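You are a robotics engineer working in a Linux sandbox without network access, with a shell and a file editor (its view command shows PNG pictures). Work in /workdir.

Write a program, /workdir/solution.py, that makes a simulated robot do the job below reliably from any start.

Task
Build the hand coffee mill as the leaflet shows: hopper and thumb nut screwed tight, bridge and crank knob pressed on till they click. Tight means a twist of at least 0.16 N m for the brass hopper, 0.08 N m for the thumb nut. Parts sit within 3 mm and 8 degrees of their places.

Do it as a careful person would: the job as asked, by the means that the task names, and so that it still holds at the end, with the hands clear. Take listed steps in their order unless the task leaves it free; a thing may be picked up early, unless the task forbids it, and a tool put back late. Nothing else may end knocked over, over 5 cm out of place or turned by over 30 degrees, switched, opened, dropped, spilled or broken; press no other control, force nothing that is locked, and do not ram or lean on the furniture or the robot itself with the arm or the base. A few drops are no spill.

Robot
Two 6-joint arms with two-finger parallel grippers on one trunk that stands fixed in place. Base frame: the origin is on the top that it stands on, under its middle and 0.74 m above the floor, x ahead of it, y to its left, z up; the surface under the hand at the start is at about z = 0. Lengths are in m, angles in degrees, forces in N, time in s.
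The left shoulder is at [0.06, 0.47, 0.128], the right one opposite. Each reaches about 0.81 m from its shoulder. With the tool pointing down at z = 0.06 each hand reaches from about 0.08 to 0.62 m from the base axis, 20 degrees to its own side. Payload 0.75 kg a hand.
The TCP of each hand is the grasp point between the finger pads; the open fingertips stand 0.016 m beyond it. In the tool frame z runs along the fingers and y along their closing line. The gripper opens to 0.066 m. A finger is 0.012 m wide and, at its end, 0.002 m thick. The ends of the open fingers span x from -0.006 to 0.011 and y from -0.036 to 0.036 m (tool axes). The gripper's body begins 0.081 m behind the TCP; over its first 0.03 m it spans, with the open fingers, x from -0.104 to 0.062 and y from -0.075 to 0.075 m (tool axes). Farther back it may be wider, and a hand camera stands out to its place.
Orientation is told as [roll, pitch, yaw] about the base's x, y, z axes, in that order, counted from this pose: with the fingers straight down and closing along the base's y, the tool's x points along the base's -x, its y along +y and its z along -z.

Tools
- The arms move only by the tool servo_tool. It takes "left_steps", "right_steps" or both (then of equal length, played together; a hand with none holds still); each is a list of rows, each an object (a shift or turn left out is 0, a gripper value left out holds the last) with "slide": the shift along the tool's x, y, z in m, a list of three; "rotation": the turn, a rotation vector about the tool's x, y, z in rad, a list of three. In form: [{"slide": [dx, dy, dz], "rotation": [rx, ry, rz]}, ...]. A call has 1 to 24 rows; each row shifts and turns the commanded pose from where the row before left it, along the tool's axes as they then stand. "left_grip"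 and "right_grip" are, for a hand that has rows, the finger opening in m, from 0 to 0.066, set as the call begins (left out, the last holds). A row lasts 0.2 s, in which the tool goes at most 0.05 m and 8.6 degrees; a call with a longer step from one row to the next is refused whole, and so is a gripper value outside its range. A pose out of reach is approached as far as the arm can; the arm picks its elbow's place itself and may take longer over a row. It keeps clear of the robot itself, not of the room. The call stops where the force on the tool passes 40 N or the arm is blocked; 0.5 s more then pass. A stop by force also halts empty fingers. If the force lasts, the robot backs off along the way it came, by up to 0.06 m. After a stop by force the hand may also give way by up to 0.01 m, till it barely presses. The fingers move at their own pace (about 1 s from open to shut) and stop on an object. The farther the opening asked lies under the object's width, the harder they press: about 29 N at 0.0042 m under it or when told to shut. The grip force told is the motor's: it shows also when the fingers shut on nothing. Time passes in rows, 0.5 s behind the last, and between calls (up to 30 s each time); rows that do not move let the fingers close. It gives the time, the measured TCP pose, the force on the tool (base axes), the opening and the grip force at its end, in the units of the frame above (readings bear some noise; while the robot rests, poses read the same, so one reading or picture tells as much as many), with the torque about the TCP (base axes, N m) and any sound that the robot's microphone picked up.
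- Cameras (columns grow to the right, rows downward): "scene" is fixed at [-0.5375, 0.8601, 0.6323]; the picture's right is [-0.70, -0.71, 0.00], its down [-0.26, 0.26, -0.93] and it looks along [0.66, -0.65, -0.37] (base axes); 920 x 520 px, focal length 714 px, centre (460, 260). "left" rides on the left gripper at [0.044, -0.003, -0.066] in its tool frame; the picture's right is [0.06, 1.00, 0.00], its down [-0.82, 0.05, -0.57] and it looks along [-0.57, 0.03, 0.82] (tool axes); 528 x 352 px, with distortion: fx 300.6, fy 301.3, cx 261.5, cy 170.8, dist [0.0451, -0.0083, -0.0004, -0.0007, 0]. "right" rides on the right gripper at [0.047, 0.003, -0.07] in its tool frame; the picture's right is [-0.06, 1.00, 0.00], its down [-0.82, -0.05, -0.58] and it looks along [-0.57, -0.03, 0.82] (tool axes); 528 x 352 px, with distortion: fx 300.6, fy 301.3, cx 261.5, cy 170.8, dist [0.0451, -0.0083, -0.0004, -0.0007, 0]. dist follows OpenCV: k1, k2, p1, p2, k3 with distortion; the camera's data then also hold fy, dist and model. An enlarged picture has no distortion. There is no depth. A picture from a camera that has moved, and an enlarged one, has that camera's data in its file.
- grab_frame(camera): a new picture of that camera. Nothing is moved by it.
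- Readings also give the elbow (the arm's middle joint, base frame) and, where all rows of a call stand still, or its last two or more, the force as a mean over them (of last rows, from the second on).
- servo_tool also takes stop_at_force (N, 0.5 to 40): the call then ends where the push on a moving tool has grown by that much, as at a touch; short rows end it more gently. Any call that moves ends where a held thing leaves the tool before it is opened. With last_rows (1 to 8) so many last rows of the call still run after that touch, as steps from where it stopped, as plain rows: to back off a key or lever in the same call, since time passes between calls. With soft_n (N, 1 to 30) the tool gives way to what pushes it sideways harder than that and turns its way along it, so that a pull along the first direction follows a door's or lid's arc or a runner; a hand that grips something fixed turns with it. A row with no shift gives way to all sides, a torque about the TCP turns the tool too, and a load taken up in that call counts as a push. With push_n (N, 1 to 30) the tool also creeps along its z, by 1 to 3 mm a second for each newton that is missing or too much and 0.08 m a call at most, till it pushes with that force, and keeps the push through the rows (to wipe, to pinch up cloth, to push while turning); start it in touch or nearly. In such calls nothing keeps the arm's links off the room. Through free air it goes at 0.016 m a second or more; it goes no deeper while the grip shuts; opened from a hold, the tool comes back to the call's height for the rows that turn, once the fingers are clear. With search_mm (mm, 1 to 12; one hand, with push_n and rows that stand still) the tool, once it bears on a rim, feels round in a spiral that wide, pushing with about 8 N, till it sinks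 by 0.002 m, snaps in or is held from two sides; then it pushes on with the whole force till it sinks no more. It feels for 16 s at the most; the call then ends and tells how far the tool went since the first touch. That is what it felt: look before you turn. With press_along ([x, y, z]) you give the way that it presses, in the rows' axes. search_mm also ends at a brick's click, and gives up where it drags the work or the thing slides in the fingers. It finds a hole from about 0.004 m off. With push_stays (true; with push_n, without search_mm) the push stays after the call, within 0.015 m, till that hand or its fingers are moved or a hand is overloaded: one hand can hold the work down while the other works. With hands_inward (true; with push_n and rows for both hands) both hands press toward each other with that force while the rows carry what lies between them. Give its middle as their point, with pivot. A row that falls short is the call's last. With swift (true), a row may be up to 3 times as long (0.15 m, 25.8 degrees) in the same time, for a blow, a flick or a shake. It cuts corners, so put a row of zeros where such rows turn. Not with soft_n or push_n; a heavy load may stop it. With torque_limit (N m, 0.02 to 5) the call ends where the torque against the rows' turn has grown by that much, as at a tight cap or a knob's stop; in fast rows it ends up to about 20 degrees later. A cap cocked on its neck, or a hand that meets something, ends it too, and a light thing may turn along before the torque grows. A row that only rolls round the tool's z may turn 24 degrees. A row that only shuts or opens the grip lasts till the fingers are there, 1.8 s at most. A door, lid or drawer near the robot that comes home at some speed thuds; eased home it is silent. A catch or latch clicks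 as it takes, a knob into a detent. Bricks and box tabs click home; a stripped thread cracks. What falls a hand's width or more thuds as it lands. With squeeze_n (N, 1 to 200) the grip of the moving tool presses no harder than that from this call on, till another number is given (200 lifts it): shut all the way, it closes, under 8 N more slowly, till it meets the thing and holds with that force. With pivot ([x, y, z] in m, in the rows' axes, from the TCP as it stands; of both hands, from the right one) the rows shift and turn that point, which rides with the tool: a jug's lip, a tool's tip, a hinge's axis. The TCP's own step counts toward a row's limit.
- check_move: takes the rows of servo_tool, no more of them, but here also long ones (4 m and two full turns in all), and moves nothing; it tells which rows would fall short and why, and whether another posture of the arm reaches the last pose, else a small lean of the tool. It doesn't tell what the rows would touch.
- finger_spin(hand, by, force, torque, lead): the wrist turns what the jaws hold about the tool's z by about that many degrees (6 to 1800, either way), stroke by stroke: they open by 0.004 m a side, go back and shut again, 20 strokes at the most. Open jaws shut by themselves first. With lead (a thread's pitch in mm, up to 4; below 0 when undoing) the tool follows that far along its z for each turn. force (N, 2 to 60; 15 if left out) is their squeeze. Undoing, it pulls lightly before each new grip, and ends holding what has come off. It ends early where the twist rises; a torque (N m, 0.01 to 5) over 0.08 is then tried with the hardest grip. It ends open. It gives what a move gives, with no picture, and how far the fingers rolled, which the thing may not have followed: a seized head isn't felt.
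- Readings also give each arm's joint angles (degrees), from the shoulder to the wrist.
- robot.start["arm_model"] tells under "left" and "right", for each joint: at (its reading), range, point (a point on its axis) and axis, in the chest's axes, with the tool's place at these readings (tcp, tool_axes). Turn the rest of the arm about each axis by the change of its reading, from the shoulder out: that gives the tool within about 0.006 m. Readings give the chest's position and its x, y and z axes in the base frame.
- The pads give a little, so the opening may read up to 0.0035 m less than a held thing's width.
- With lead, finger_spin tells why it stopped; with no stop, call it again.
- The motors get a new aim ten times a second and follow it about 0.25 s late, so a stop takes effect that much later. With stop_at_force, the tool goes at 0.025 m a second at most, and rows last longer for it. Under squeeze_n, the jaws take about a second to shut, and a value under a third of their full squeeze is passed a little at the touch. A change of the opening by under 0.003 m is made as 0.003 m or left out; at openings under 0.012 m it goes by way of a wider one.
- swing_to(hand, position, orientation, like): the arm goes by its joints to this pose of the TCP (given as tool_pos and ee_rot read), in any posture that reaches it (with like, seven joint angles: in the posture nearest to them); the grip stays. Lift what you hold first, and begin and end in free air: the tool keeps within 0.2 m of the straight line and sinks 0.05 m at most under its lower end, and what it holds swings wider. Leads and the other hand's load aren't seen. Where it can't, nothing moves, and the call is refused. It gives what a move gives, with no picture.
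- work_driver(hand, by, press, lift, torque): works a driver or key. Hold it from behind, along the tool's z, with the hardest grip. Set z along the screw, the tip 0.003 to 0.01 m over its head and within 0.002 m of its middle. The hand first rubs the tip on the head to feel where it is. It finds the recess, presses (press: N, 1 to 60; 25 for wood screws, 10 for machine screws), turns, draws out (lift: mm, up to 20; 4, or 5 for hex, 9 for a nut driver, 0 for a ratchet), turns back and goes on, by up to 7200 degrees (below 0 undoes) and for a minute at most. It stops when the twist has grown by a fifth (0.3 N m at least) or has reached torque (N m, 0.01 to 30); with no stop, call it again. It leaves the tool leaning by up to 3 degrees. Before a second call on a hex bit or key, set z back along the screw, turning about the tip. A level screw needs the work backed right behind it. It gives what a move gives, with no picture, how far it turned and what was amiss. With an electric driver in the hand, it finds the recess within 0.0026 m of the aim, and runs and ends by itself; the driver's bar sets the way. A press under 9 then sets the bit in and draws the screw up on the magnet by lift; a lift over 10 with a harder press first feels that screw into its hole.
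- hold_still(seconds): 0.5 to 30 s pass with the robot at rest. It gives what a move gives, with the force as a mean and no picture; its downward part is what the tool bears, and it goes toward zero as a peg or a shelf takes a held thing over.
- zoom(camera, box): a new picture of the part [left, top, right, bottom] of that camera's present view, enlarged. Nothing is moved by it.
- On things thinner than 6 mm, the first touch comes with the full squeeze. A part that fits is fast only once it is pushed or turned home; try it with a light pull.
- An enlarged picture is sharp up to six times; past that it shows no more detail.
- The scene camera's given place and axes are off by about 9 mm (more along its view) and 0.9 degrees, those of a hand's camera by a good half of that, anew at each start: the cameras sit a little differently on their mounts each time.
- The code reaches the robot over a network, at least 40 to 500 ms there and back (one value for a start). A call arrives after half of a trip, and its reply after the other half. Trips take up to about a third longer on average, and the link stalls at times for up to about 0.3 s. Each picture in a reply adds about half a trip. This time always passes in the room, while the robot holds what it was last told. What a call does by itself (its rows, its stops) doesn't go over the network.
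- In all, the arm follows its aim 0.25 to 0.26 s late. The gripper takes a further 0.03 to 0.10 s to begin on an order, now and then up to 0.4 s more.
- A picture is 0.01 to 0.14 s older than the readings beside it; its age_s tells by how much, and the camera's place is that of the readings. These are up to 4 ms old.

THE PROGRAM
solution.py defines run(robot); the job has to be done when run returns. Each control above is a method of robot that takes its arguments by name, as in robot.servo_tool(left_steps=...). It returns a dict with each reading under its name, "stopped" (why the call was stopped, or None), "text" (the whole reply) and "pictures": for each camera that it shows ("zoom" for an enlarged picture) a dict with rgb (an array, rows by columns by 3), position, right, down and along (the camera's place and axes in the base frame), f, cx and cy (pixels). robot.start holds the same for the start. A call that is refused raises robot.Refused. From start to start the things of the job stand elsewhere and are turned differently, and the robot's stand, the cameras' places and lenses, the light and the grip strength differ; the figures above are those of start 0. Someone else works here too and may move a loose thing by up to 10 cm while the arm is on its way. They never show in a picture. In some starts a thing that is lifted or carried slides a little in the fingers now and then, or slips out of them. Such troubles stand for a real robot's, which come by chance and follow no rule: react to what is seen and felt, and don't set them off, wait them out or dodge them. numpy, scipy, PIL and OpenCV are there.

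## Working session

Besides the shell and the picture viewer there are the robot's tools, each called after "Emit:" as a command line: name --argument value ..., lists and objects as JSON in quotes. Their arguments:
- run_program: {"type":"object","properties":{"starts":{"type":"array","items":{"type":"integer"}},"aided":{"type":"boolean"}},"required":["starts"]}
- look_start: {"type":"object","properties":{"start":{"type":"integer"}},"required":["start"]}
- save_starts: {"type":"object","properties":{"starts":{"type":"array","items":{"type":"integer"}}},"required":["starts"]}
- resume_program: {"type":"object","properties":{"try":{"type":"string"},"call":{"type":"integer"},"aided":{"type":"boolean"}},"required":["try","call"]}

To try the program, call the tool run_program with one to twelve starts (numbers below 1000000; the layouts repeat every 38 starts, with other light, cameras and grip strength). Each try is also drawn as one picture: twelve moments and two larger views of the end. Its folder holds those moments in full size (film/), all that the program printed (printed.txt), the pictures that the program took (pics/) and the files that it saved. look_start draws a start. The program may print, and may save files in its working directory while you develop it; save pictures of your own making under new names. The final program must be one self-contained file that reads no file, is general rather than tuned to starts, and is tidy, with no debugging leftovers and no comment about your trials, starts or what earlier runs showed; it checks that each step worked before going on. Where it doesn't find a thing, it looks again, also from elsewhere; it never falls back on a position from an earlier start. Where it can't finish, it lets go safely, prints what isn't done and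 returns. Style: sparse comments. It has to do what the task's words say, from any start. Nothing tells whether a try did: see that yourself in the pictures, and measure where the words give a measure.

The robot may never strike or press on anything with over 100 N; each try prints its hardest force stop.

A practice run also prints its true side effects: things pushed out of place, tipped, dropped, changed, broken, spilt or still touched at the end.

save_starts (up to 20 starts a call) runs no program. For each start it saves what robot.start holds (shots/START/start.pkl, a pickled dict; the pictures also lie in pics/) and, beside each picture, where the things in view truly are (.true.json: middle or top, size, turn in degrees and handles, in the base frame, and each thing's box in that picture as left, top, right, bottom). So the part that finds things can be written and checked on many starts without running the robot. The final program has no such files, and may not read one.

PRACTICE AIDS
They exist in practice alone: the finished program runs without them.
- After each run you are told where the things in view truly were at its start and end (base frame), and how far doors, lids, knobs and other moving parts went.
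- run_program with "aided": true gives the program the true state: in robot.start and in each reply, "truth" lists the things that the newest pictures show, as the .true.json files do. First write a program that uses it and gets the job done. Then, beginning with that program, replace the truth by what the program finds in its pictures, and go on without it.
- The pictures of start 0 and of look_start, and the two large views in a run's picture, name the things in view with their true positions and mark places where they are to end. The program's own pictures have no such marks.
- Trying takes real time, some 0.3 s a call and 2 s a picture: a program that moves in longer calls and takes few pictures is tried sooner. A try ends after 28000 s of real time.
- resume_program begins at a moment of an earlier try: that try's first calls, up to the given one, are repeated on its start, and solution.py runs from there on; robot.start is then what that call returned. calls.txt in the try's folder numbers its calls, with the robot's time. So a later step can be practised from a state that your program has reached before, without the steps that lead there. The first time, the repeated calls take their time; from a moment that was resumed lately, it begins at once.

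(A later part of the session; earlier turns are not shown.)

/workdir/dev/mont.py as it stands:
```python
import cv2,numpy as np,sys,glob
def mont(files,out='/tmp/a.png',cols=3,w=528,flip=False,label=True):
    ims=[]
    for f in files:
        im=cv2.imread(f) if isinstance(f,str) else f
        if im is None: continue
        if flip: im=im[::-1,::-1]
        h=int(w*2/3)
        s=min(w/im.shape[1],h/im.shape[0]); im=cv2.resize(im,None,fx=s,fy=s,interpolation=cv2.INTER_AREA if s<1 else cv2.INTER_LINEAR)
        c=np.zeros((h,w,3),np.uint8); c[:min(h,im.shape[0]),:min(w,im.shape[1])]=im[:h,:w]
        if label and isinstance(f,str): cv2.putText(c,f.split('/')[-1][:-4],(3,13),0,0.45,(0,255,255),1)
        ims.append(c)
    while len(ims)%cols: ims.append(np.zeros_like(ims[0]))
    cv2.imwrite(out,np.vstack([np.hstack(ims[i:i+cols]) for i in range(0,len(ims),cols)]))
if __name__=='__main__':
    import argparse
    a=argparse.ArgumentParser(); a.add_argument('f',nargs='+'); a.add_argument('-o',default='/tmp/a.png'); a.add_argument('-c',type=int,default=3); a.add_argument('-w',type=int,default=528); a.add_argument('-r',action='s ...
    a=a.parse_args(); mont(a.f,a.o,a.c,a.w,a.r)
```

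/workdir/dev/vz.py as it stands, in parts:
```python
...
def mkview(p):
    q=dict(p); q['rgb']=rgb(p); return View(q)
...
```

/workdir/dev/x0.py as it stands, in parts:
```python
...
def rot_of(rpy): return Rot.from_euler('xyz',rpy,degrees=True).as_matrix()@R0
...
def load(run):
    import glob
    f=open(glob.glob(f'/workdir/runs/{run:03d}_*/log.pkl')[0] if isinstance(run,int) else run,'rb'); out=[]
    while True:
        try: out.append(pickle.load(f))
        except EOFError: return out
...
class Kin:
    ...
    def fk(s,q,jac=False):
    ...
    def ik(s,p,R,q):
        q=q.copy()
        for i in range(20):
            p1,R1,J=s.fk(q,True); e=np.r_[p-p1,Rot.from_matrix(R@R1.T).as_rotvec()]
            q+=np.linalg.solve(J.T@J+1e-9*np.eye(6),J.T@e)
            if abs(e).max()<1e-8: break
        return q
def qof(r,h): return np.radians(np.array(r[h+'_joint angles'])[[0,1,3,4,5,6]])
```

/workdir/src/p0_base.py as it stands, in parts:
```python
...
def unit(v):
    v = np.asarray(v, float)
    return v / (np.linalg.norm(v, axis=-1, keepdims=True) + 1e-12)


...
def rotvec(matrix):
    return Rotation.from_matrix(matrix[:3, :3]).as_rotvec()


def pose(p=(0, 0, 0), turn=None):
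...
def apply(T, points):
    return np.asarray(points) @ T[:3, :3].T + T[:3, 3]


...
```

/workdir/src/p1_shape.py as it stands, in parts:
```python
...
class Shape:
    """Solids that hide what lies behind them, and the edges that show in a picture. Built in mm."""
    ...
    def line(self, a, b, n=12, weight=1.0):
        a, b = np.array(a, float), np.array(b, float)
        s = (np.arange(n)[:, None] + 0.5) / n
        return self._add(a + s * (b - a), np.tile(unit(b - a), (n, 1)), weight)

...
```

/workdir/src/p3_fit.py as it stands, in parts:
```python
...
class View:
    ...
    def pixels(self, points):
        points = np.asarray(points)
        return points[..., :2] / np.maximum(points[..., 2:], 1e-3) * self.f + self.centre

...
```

View /tmp/a.png

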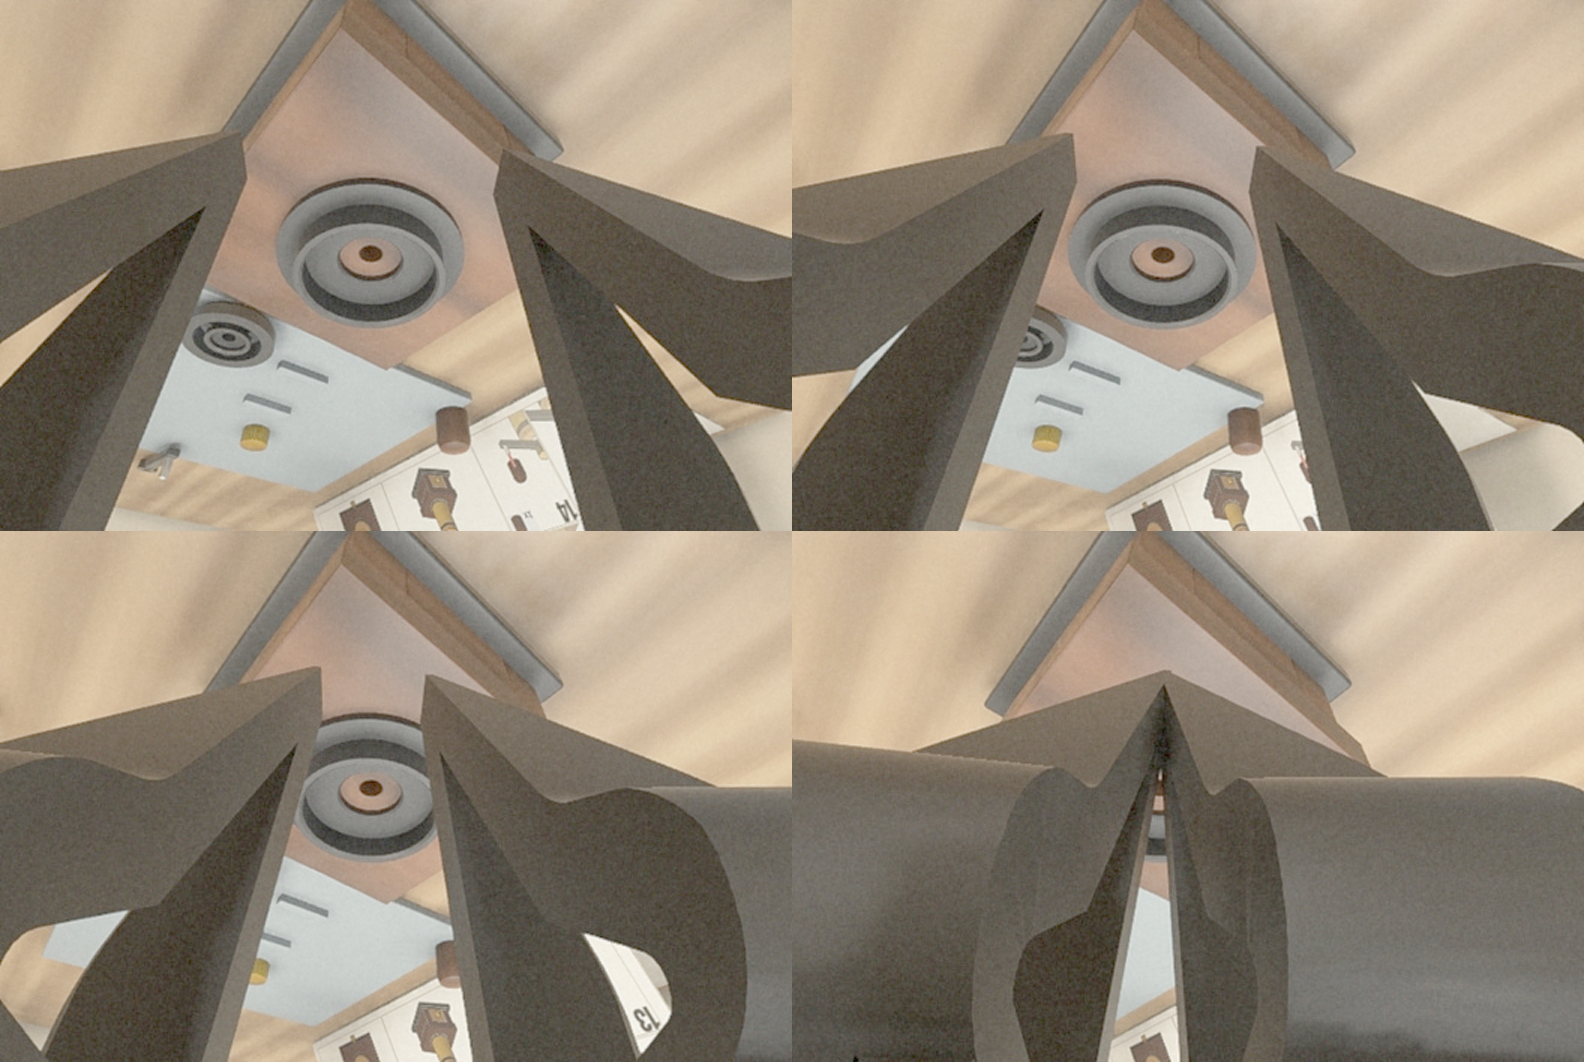

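```bash
cd /workdir/dev; cat > a7.py <<'E'
from vz import *
L=load(7)
Z=[(n,r) for n,name,kw,r in L if name=='zoom']
gaps=[50,35,19.9,10.1,0,65.9]
M=pose(np.array([48.09,-2.5,-70.4])*MM,np.array([-28.1,-26.38,83.67])*DEG)@pose(np.array([3.52,3.97,5.01])*MM,np.array([-.28,.4,.21])*DEG)
print(M[:3,3]*1000)
V=[mkview(Z[i][1]['pictures']['zoom']) for i in range(-62,-56)]
def build(d,g):
    s=Shape()
    for sg in (-1,1):
        y=lambda v:sg*(g/2+v)+d['y0']
        a=(d['xa'],y(d['ya']),d['zt']); b=(d['xb'],y(d['yb']),d['zt']); c=(d['xb'],y(d['yc']),d['zt'])
        a2=(d['xa2'],y(d['ya2']),-40); c2=(d['xc2'],y(d['yc2']),-20); b2=(d['xb2'],y(d['yb2']),-20)
        if g>5: s.line(a,b,8).line(a,a2,16)
        s.line(c,c2,12)
        if g>5: s.line(b,b2,8,0.3)
        s.line((d['xe'],y(d['ye']),d['ze']),(d['xe2'],y(d['ye2']),-30),8,0.3 if g>30 else 0)
    return s
d=dict(y0=0,xa=-6,ya=0,zt=16,xb=6,yb=0,yc=2,xa2=-20,ya2=3,xc2=12,yc2=20,xb2=13,yb2=2,xe=-5,ye=1,ze=0,xe2=-13,ye2=2)
from scipy.optimize import least_squares
# hand-picked points in the 1.5x montage
pts={'a':{0:((247,178),(493,193)),1:((1077-792,180),(1251-792,191)),2:((322,712-531),(421,718-531))},
     'b':{0:((241,132),(502,148)),1:((1071-792,134),(1258-792,146)),2:((319,667-531),(427,674-531))},
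     'e':{0:((205,206),(528,226)),1:((1043-792,209),(1277-792,223)),2:((296,745-531),(440,752-531))}}
for k,obs in pts.items():
    def res(x):
        r=[]
        for i,pp in obs.items():
            for sg,p in zip((-1,1),pp):
                r+=list(V[i].pixels(apply(inv(M),np.array([x[0],sg*(gaps[i]/2+x[1])+x[3],x[2]])*MM))-(np.array(p)/1.5-0.17))
        return r
    s=least_squares(res,[0,0,10,0]); print(k,s.x,np.abs(s.fun).max())
lines={'far':{0:((104,529),(622,529)),1:((958-792,529),(1347-792,529)),2:((229,1060-531),(502,1060-531)),4:((1103-792,1060-531),(1186-792,1060-531))},
       'outer':{0:((0,171),(791,236)),1:((0,190),(791,264)),2:((0,742-531),(718,786-531)),4:((912-792,751-531),(1390-792,776-531))}}
for k,obs in lines.items():
    def res(x):
        r=[]
        for i,pp in obs.items():
            for sg,p in zip((-1,1),pp):
                A=V[i].pixels(apply(inv(M),np.array([-6.3 if k=='far' else 6.3,sg*(gaps[i]/2+(0 if k=='far' else 2))+x[2],16])*MM))
                B=V[i].pixels(apply(inv(M),np.array([x[0],sg*(gaps[i]/2+x[1])+x[2],-20])*MM))
                n=unit(B-A)[::-1]*(1,-1); r.append(n@(np.array(p)/1.5-A))
        return r
    s=least_squares(res,[0,5,0]); print(k,s.x,np.abs(s.fun).max())
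E
python3 a7.py
```

```text
[ 42.18   1.38 -68.58]
a [-0.52  0.23 16.97  0.8 ] 1.1847158399823456
b [ 8.39  0.75 18.77  0.68] 0.7131384913712253
e [ 2.77  2.15 -1.39  0.62] 1.7950811922737273
far [-11.38   3.15   1.92] 9.507040942822522
outer [16.63 14.9  -0.64] 5.10999797346824
```

```bash
cd /workdir/dev; cat > a8.py <<'E'
from vz import *
from scipy.spatial.transform import Rotation as Rot
L=load(7); st=L[0][3]
for h in ('left','right'):
    K=Kin(st,h); cmd=None; rows=[]; qprev=None
    for n,name,kw,r in L:
        if n<262: continue
        if name=='swing_to' and kw['hand']==h: cmd=[np.array(kw['position']),rot_of(kw['orientation'])]
        elif name=='servo_tool' and h+'_steps' in kw and cmd is not None:
            for row in kw[h+'_steps']:
                cmd[0]=cmd[0]+cmd[1]@np.array(row.get('slide',[0,0,0]))
        else: continue
        q=qof(r,h); qm=K.ik(np.array(r[h+'_tool_pos']),rot_of(r[h+'_ee_rot']),q); qc=K.ik(cmd[0],cmd[1],q)
        if qprev is not None:
            p,R,J=K.fk(qm,True)
            wr=p-0.2*R[:,2]; el=np.array(r[h+'_elbow'])
            tq=lambda P,upto:(J.T@np.r_[0,0,-1,np.cross(P-p,[0,0,-1])])*(np.arange(6)<=upto)
            rows.append((name,qm-qc,qm-qprev,tq(el,1),tq(wr,2),tq(p-0.1*R[:,2],5),J.T@np.r_[r[h+'_ft_force'],r[h+'_torque']],q-qm))
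        qprev=qm
    print(h,'fk resid',np.degrees(np.std([r[7] for r in rows],0)))
    for j in range(6):
        for nm in ('servo_tool','swing_to'):
            rr=[r for r in rows if r[0]==nm and abs(r[2][j])>0.4*DEG]
            if len(rr)<8: continue
            A=np.array([[1,np.sign(r[2][j]),r[3][j],r[4][j],r[5][j]] for r in rr]); y=np.array([r[1][j] for r in rr])/DEG
            x=np.linalg.solve(A.T@A+np.diag([1,0,1e-3,1e-3,1e-3]),A.T@y); print(j,nm,len(rr),x,'rms',np.std(A@x-y).round(2),end=' | ')
        A=np.array([[1,r[6][j],r[3][j],r[4][j],r[5][j]] for r in rows]); y=np.array([r[1][j] for r in rows])/DEG
        x=np.linalg.solve(A.T@A+np.diag([1,0,1e-3,1e-3,1e-3]),A.T@y); print('\n     with force',x,np.std(A@x-y).round(2))
E
python3 a8.py
```

```text
left fk resid [0.03 0.06 0.09 0.04 0.07 0.05]
0 swing_to 27 [ 0.03 -0.22  0.    0.    0.  ] rms 0.09 | 
     with force [0.04 0.21 0.   0.   0.  ] 0.18
1 servo_tool 39 [  0.19  -0.72   9.66 -10.69   9.04] rms 0.68 | 1 swing_to 27 [-0.01 -0.74  1.58  1.47  0.33] rms 0.14 | 
     with force [-0.26 -0.07 -7.31 15.29 -9.5 ] 0.79
2 servo_tool 56 [-0.75 -0.63  0.   -2.24  6.49] rms 1.2 | 2 swing_to 28 [-0.01 -0.6   0.   -0.84  2.57] rms 0.19 | 
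     with force [-0.88  0.21  0.   -0.07  4.83] 0.97
3 servo_tool 21 [-0.11 -0.14  0.    0.    6.6 ] rms 0.11 | 3 swing_to 28 [-0.02 -0.12  0.    0.    6.37] rms 0.15 | 
     with force [-0.05 -0.23  0.    0.    6.97] 0.17
4 servo_tool 56 [ 0.08 -0.26  0.    0.    0.46] rms 0.66 | 4 swing_to 28 [ 0.07 -0.18  0.    0.    2.04] rms 0.19 | 
     with force [ 0.06 -0.08  0.    0.    1.25] 0.57
5 servo_tool 37 [ 0.07 -0.32  0.    0.    0.  ] rms 0.21 | 5 swing_to 28 [-0.01 -0.4   0.    0.    0.  ] rms 0.16 | 
     with force [0.04 2.88 0.   0.   0.  ] 0.22
right fk resid [0.04 0.05 0.06 0.04 0.05 0.05]
0 swing_to 28 [ 0.01 -0.2   0.    0.    0.  ] rms 0.1 | 
     with force [-0.   0.2  0.   0.   0. ] 0.17
1 servo_tool 24 [ 0.01 -0.7  -0.46  1.41  1.14] rms 0.19 | 1 swing_to 27 [-0.02 -0.63  0.75 -0.3   2.36] rms 0.13 | 
     with force [-0.17  0.1  -6.87  5.13 -0.63] 0.55
2 servo_tool 56 [ 0.05 -0.7   0.    3.65 -1.72] rms 0.32 | 2 swing_to 28 [ 0.04 -0.58  0.    1.98 -0.27] rms 0.18 | 
     with force [-0.05  0.23  0.    0.13  1.76] 0.36
3 servo_tool 17 [ 0.08 -0.19  0.    0.    5.13] rms 0.1 | 3 swing_to 28 [-0.02 -0.16  0.    0.    6.37] rms 0.13 | 
     with force [ 0.03 -0.16  0.    0.    7.72] 0.19
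4 servo_tool 56 [-0.01 -0.26  0.    0.    4.44] rms 0.2 | 4 swing_to 28 [ 0.03 -0.19  0.    0.    1.64] rms 0.17 | 
     with force [ 0.03 -0.1   0.    0.    3.  ] 0.25
5 servo_tool 39 [-0.02 -0.29  0.    0.   -0.  ] rms 0.16 | 5 swing_to 28 [ 0.04 -0.42  0.    0.   -0.  ] rms 0.15 | 
     with force [ 0.01  3.76  0.    0.   -0.01] 0.2
```

```bash
cd /workdir/dev; cat >> a8.py <<'E'
    if h=='left':
      for r in rows[:36]: print(r[0][:5],r[1]/DEG,r[2]/DEG,r[3][1].round(2),r[4][1:3],r[5][1:5])
print([ (n,r['text'][-200:]) for n,name,kw,r in L if name in('servo_tool','swing_to') and 'short' in r['text']][:3])
E
python3 a8.py | grep -v "with force\|rms"
```

```text
left fk resid [0.03 0.06 0.09 0.04 0.07 0.05]
servo [-0.03  0.13  0.12  0.11  0.39 -0.22] [ 0.08  1.28  6.34 -1.83 -8.77  3.05] 0.11 [0.39 0.28] [0.42 0.31 0.02 0.03]
servo [-0.12  1.43  1.22 -0.04 -0.18  0.19] [-0.09 -1.55 -5.02  1.58  8.08 -2.52] 0.11 [0.39 0.29] [0.42 0.32 0.02 0.03]
swing [ 0.2   0.53  1.04 -0.19 -0.03  0.55] [ -19.63   31.78  -73.81   12.51   60.11 -112.93] 0.24 [0.51 0.27] [ 0.51  0.27  0.   -0.  ]
servo [ 0.24  2.59 -1.34 -0.26  1.11  0.02] [  0.04  -5.92  22.18   0.11 -15.41  -0.  ] 0.22 [0.52 0.3 ] [ 0.51  0.29  0.   -0.  ]
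servo [ 0.18  4.39 -6.91 -0.05  3.99  0.38] [ -0.06   9.79 -30.12   0.03  19.43  -0.17] 0.25 [0.51 0.26] [ 0.51  0.26  0.   -0.  ]
swing [-0.27  1.8   0.03 -0.04  0.11 -0.49] [ 13.74 -24.14  49.67   0.96 -27.47  96.7 ] 0.16 [0.46 0.3 ] [0.46 0.3  0.   0.  ]
servo [-0.21  1.91 -0.2  -0.05  0.45 -0.22] [ 0.06 -0.2   9.81 -0.01 -9.38  0.41] 0.16 [0.46 0.3 ] [ 0.46  0.3   0.   -0.  ]
servo [-0.26  1.52  1.34 -0.   -0.06 -0.07] [-0.05 -0.08 -8.5   0.05  9.21  0.01] 0.16 [0.46 0.3 ] [ 0.46  0.3   0.   -0.  ]
swing [-0.31  0.5   1.01  0.16  0.05 -0.43] [  0.99  19.   -27.79   2.71  10.11  47.16] 0.24 [0.53 0.29] [ 0.53  0.29 -0.   -0.  ]
servo [-0.21  2.7  -1.    0.    0.63  0.12] [  0.1   -0.25  12.    -0.21 -10.98   0.21] 0.24 [0.54 0.3 ] [ 0.53  0.29 -0.   -0.01]
servo [-0.27  0.45  1.41  0.01 -0.47 -0.23] [ -0.06   0.2  -11.6    0.06  10.46  -0.01] 0.24 [0.53 0.29] [ 0.53  0.29 -0.   -0.  ]
swing [-0.24  1.65  0.14  0.56 -0.09 -0.25] [ 23.65 -18.91  44.4  -35.39 -27.73  20.  ] 0.16 [0.45 0.29] [ 0.46  0.3   0.05 -0.  ]
servo [-0.2   0.27 -0.04  0.53  0.37 -0.51] [ 0.04  1.27  5.65 -1.53 -6.49  4.82] 0.17 [0.45 0.28] [ 0.45  0.29  0.05 -0.01]
servo [-0.24  1.46  1.18  0.14  0.    0.17] [-0.04 -1.47 -4.6   1.1   6.58 -4.41] 0.16 [0.45 0.29] [ 0.45  0.29  0.05 -0.01]
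swing [ 0.19  0.56  0.99 -0.21  0.06  0.32] [ -33.67   11.16  -39.37   30.91   31.78 -137.93] 0.21 [0.5  0.29] [ 0.49  0.28  0.01 -0.01]
servo [ 0.26  2.27 -0.64 -0.27  0.8  -0.16] [  0.07  -0.8   12.29   0.07 -10.65   0.12] 0.2 [0.5 0.3] [ 0.49  0.29  0.01 -0.01]
servo [ 0.21  0.29  1.27 -0.13 -0.02  0.46] [ -0.05   0.53 -12.01   0.02  10.58   0.03] 0.21 [0.5  0.29] [ 0.49  0.28  0.01 -0.01]
swing [ 0.32  1.68 -0.01 -0.25  0.29 -0.27] [ -2.86 -17.55  41.26  11.9  -39.27  12.2 ] 0.13 [0.42 0.3 ] [ 0.44  0.32 -0.01  0.02]
servo [ 0.28  0.19 -0.04 -0.27  0.5   0.52] [-0.04  0.59  6.8   0.68 -8.57 -0.82] 0.13 [0.42 0.29] [ 0.44  0.31 -0.01  0.02]
servo [ 0.28  1.65  1.16 -0.03 -0.14 -0.17] [-0.01 -0.62 -5.64 -0.46  8.15  0.93] 0.13 [0.42 0.29] [ 0.44  0.31 -0.01  0.02]
swing [ 0.23  0.34  1.29  0.11 -0.22  0.43] [ -3.12  10.33 -28.95  -4.76  28.26 -24.13] 0.18 [0.47 0.3 ] [ 0.47  0.3  -0.01  0.  ]
servo [0.21 1.23 0.17 0.11 0.   0.41] [-0.02 -0.01  9.89 -0.02 -9.85 -0.75] 0.18 [0.48 0.3 ] [ 0.48  0.3  -0.01  0.  ]
servo [ 0.17  0.3   2.1   0.08 -0.81 -0.29] [-0.05 -0.04 -9.08 -0.01  9.27  0.03] 0.18 [0.47 0.3 ] [ 0.47  0.3  -0.01  0.  ]
swing [-0.12  1.45  0.01  0.01  0.23 -0.24] [ 23.11 -23.18  35.23 -14.07 -24.36  93.53] 0.06 [0.36 0.3 ] [0.38 0.32 0.02 0.02]
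servo [-0.03  0.38  0.03  0.09  0.18 -0.15] [ 0.09  0.29  8.05 -0.63 -9.3   1.89] 0.06 [0.36 0.29] [0.38 0.32 0.02 0.02]
servo [-0.07  1.1   1.61 -0.15 -0.33  0.54] [-0.04 -0.64 -6.45  0.47  8.74 -1.11] 0.06 [0.36 0.3 ] [0.38 0.32 0.02 0.02]
swing [ 0.    0.28  1.42  0.12 -0.41 -0.35] [  0.03  43.69 -73.14   5.65  42.65  46.46] 0.25 [0.53 0.28] [ 0.53  0.27  0.01 -0.  ]
servo [ 0.06  1.59  1.01  0.09 -0.41 -0.37] [  0.05  -5.94  22.88   0.32 -16.     1.23] 0.23 [0.53 0.3 ] [ 0.53  0.3   0.01 -0.  ]
servo [-0.01 -1.    4.23  0.4  -1.97  0.35] [ -0.07   4.66 -20.07  -0.04  14.43  -0.53] 0.25 [0.53 0.28] [ 0.52  0.28  0.01 -0.  ]
swing [ 0.31  1.86 -0.18 -0.05  0.39  0.56] [ -0.95 -28.76  59.75  -8.16 -42.52 -37.13] 0.13 [0.43 0.3 ] [0.45 0.32 0.02 0.02]
servo [ 0.31  0.58 -0.25  0.02  0.49 -0.11] [-0.01  0.75  6.81 -0.84 -8.6   1.48] 0.13 [0.42 0.29] [0.44 0.31 0.02 0.02]
servo [ 0.26  1.61  1.32 -0.24 -0.2   0.52] [-0.05 -1.   -5.32  0.65  8.01 -1.52] 0.13 [0.42 0.29] [0.44 0.31 0.02 0.02]
swing [ 0.31  0.34  1.21 -0.17 -0.17 -0.45] [ -0.5    2.83 -10.79   4.14  11.56   0.81] 0.14 [0.44 0.3 ] [0.45 0.31 0.01 0.01]
servo [ 0.32  0.09  0.16  0.13  0.43 -0.49] [ 0.    0.75  7.07 -0.02 -8.43  1.31] 0.15 [0.44 0.29] [0.45 0.31 0.01 0.01]
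servo [ 0.25  1.15  1.31 -0.17 -0.22  0.2 ] [-0.06  0.05 -6.97  0.02  8.38 -0.66] 0.15 [0.45 0.3 ] [0.46 0.31 0.01 0.01]
swing [ 0.29  0.47  0.99 -0.38 -0.07  0.61] [ -9.73   8.76 -28.61   8.14  32.   -42.98] 0.19 [0.47 0.29] [ 0.46  0.28  0.   -0.01]
right fk resid [0.04 0.05 0.06 0.04 0.05 0.05]
[]
```

```bash
cd /workdir/dev; cat > a9.py <<'E'
from vz import *
L=load(7); st=L[0][3]
h='left'; K=Kin(st,h); cmd=None; k=0
for n,name,kw,r in L:
    if n<262: continue
    if name=='swing_to' and kw['hand']==h: cmd=[np.array(kw['position']),rot_of(kw['orientation'])]
    elif name=='servo_tool' and h+'_steps' in kw and cmd is not None:
        for row in kw[h+'_steps']: cmd[0]=cmd[0]+cmd[1]@np.array(row.get('slide',[0,0,0]))
    else: continue
    d=np.array(r[h+'_tool_pos'])-cmd[0]; e=unit((cmd[0]-[0.06,0.47,0])*[1,1,0]); F=np.array(r[h+'_ft_force'])
    k+=1
    if k<25: print(name[:5],r['time'],'rad,z',np.array([d@e,d[2]])*1000,'rot',rotvec(rot_of(r[h+'_ee_rot'])@cmd[1].T)@np.cross(EZ,e)//0.001745/10,'F',np.array([F@e,F[2]]),r[h+'_joint angles'],r['text'].split('chest axes')[1].split('\n')[1:])
E
python3 a9.py
```

```text
swing 120.3 rad,z [ -0.4  -13.61] rot 2.1 F [11.31  0.8 ] [73.8, 9.4, 0.0, 95.5, -14.2, 58.7, 38.4] []
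servo 121.2 rad,z [-1.96 -2.21] rot 0.6 F [1.13 3.4 ] [73.9, 10.6, 0.0, 101.8, -16.0, 49.9, 41.3] []
servo 122.3 rad,z [ -4.25 -18.61] rot 2.4 F [-0.32 -5.7 ] [73.8, 9.1, 0.0, 96.8, -14.5, 58.0, 38.9] []
swing 124.5 rad,z [ 0.11 -9.37] rot 1.5 F [-17.18  -6.8 ] [54.2, 40.9, 0.0, 23.0, -2.0, 118.1, -74.1] []
servo 125.4 rad,z [  2.77 -15.97] rot 2.3 F [19.8  5. ] [54.2, 34.9, 0.0, 45.3, -1.8, 102.6, -74.0] []
servo 126.5 rad,z [ 2.33 -7.27] rot 1.4 F [-8.44 -2.2 ] [54.2, 44.5, 0.0, 15.5, -1.9, 121.9, -74.1] []
swing 128.4 rad,z [  2.41 -14.56] rot 1.9 F [14.8  3.7] [67.9, 20.7, 0.0, 64.6, -0.9, 94.7, 22.5] []
servo 129.4 rad,z [  0.6  -14.26] rot 2.1 F [14.5  1.8] [68.0, 20.4, 0.0, 74.5, -0.9, 85.3, 22.9] []
servo 130.4 rad,z [ -1.48 -19.16] rot 2.7 F [-0.12 -4.7 ] [67.9, 20.4, 0.0, 66.0, -0.9, 94.4, 22.9] []
swing 131.8 rad,z [-1.94 -9.61] rot 1.5 F [-18.94  -7.  ] [68.9, 39.3, 0.0, 38.2, 1.9, 104.6, 70.1] []
servo 132.7 rad,z [  1.57 -19.51] rot 2.3 F [20.65  3.2 ] [69.0, 39.1, 0.0, 50.2, 1.7, 93.6, 70.3] []
servo 133.8 rad,z [ -1.14 -11.21] rot 1.3 F [-18.14  -5.8 ] [69.0, 39.3, 0.0, 38.6, 1.7, 104.1, 70.3] []
swing 135.4 rad,z [  0.03 -15.06] rot 1.9 F [12.74  1.3 ] [92.6, 20.3, 0.0, 83.1, -33.6, 76.3, 90.3] []
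servo 136.4 rad,z [-1.7  -2.86] rot 0.8 F [2.04 3.3 ] [92.7, 21.6, 0.0, 88.7, -35.2, 69.8, 95.2] []
servo 137.4 rad,z [ -4.14 -18.16] rot 2.5 F [-0.42 -5.2 ] [92.7, 20.2, 0.0, 84.0, -34.1, 76.5, 90.7] []
swing 139.9 rad,z [-1.3  -9.48] rot 1.5 F [-17.88  -7.1 ] [59.0, 31.4, 0.0, 44.6, -3.2, 108.3, -47.2] []
servo 140.9 rad,z [  1.27 -15.78] rot 2.4 F [17.93  2.5 ] [59.0, 30.5, 0.0, 57.0, -3.1, 97.5, -47.1] []
servo 141.9 rad,z [-2.15 -8.58] rot 1.5 F [-16.03  -7.1 ] [59.0, 31.1, 0.0, 45.0, -3.1, 108.1, -47.1] []
swing 143.5 rad,z [  0.16 -13.87] rot 1.9 F [11.95  1.3 ] [56.1, 13.6, 0.0, 86.1, 8.8, 69.0, -34.8] []
servo 144.4 rad,z [-1.62 -1.87] rot 0.7 F [1.22 3.5 ] [56.1, 14.1, 0.0, 93.0, 9.5, 60.3, -35.7] []
servo 145.5 rad,z [ -3.37 -20.07] rot 2.6 F [-0.48 -4.6 ] [56.1, 13.5, 0.0, 87.4, 9.1, 68.4, -34.8] []
swing 146.8 rad,z [-2.11 -9.57] rot 1.4 F [-14.34  -6.  ] [52.9, 23.8, 0.0, 58.5, 4.3, 96.7, -58.9] []
servo 147.7 rad,z [  0.36 -11.17] rot 1.4 F [8.43 3.3 ] [53.0, 23.9, 0.0, 68.3, 4.2, 86.8, -59.6] []
servo 148.8 rad,z [ -2.43 -13.47] rot 1.5 F [-11.54  -5.9 ] [52.9, 23.8, 0.0, 59.2, 4.2, 96.2, -59.6] []
```

```bash
cd /workdir/dev; cat > a10.py <<'E'
from vz import *
from scipy.spatial.transform import Rotation as Rot
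L=load(7); K=Kin(L[0][3],'left')
cmd=None; X=[];Y=[]
for n,name,kw,r in L:
    if n>248: break
    if name=='note': cmd=list(kw['cmd']); continue
    if name=='servo_tool' and 'left_steps' in kw:
        for row in kw['left_steps']:
            cmd[0]=cmd[0]+cmd[1]@np.array(row.get('slide',[0,0,0])); cmd[1]=cmd[1]@Rot.from_rotvec(row.get('rotation',[0,0,0])).as_matrix()
        q=qof(r,'left'); qm=K.ik(np.array(r['left_tool_pos']),rot_of(r['left_ee_rot']),q); qc=K.ik(cmd[0],cmd[1],q)
        J=K.fk(qm,True)[2]; X.append(J.T@np.r_[r['left_ft_force'],r['left_torque']]); Y.append(qm-qc)
X=np.array(X);Y=np.array(Y)
print(X.min(0),X.max(0))
for j in range(6):
    a=np.polyfit(Y[:,j],X[:,j],1); print(j,'kp',a[0],'centre',-a[1]/a[0]/DEG,'rms Nm',np.std(np.polyval(a,Y[:,j])-X[:,j]))
E
python3 a10.py
```

```text
[-0.84 -1.56 -3.96 -0.31 -2.71 -0.14] [0.69 2.95 4.   0.31 2.5  0.17]
0 kp 41.56719764121174 centre -0.023582139326081067 rms Nm 0.2467534190589994
1 kp -7.32719882891648 centre 4.548862790993729 rms Nm 0.9328453379556157
2 kp 288.4268157613724 centre 0.4242516192755018 rms Nm 1.1624560892532365
3 kp -15.391028518888602 centre 0.12711363905152295 rms Nm 0.10707431935776493
4 kp -157.35953735494633 centre 0.1725891844573646 rms Nm 1.4356675309078362
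5 kp 12.021654799553252 centre 0.0197543410881552 rms Nm 0.041344578015594914
```

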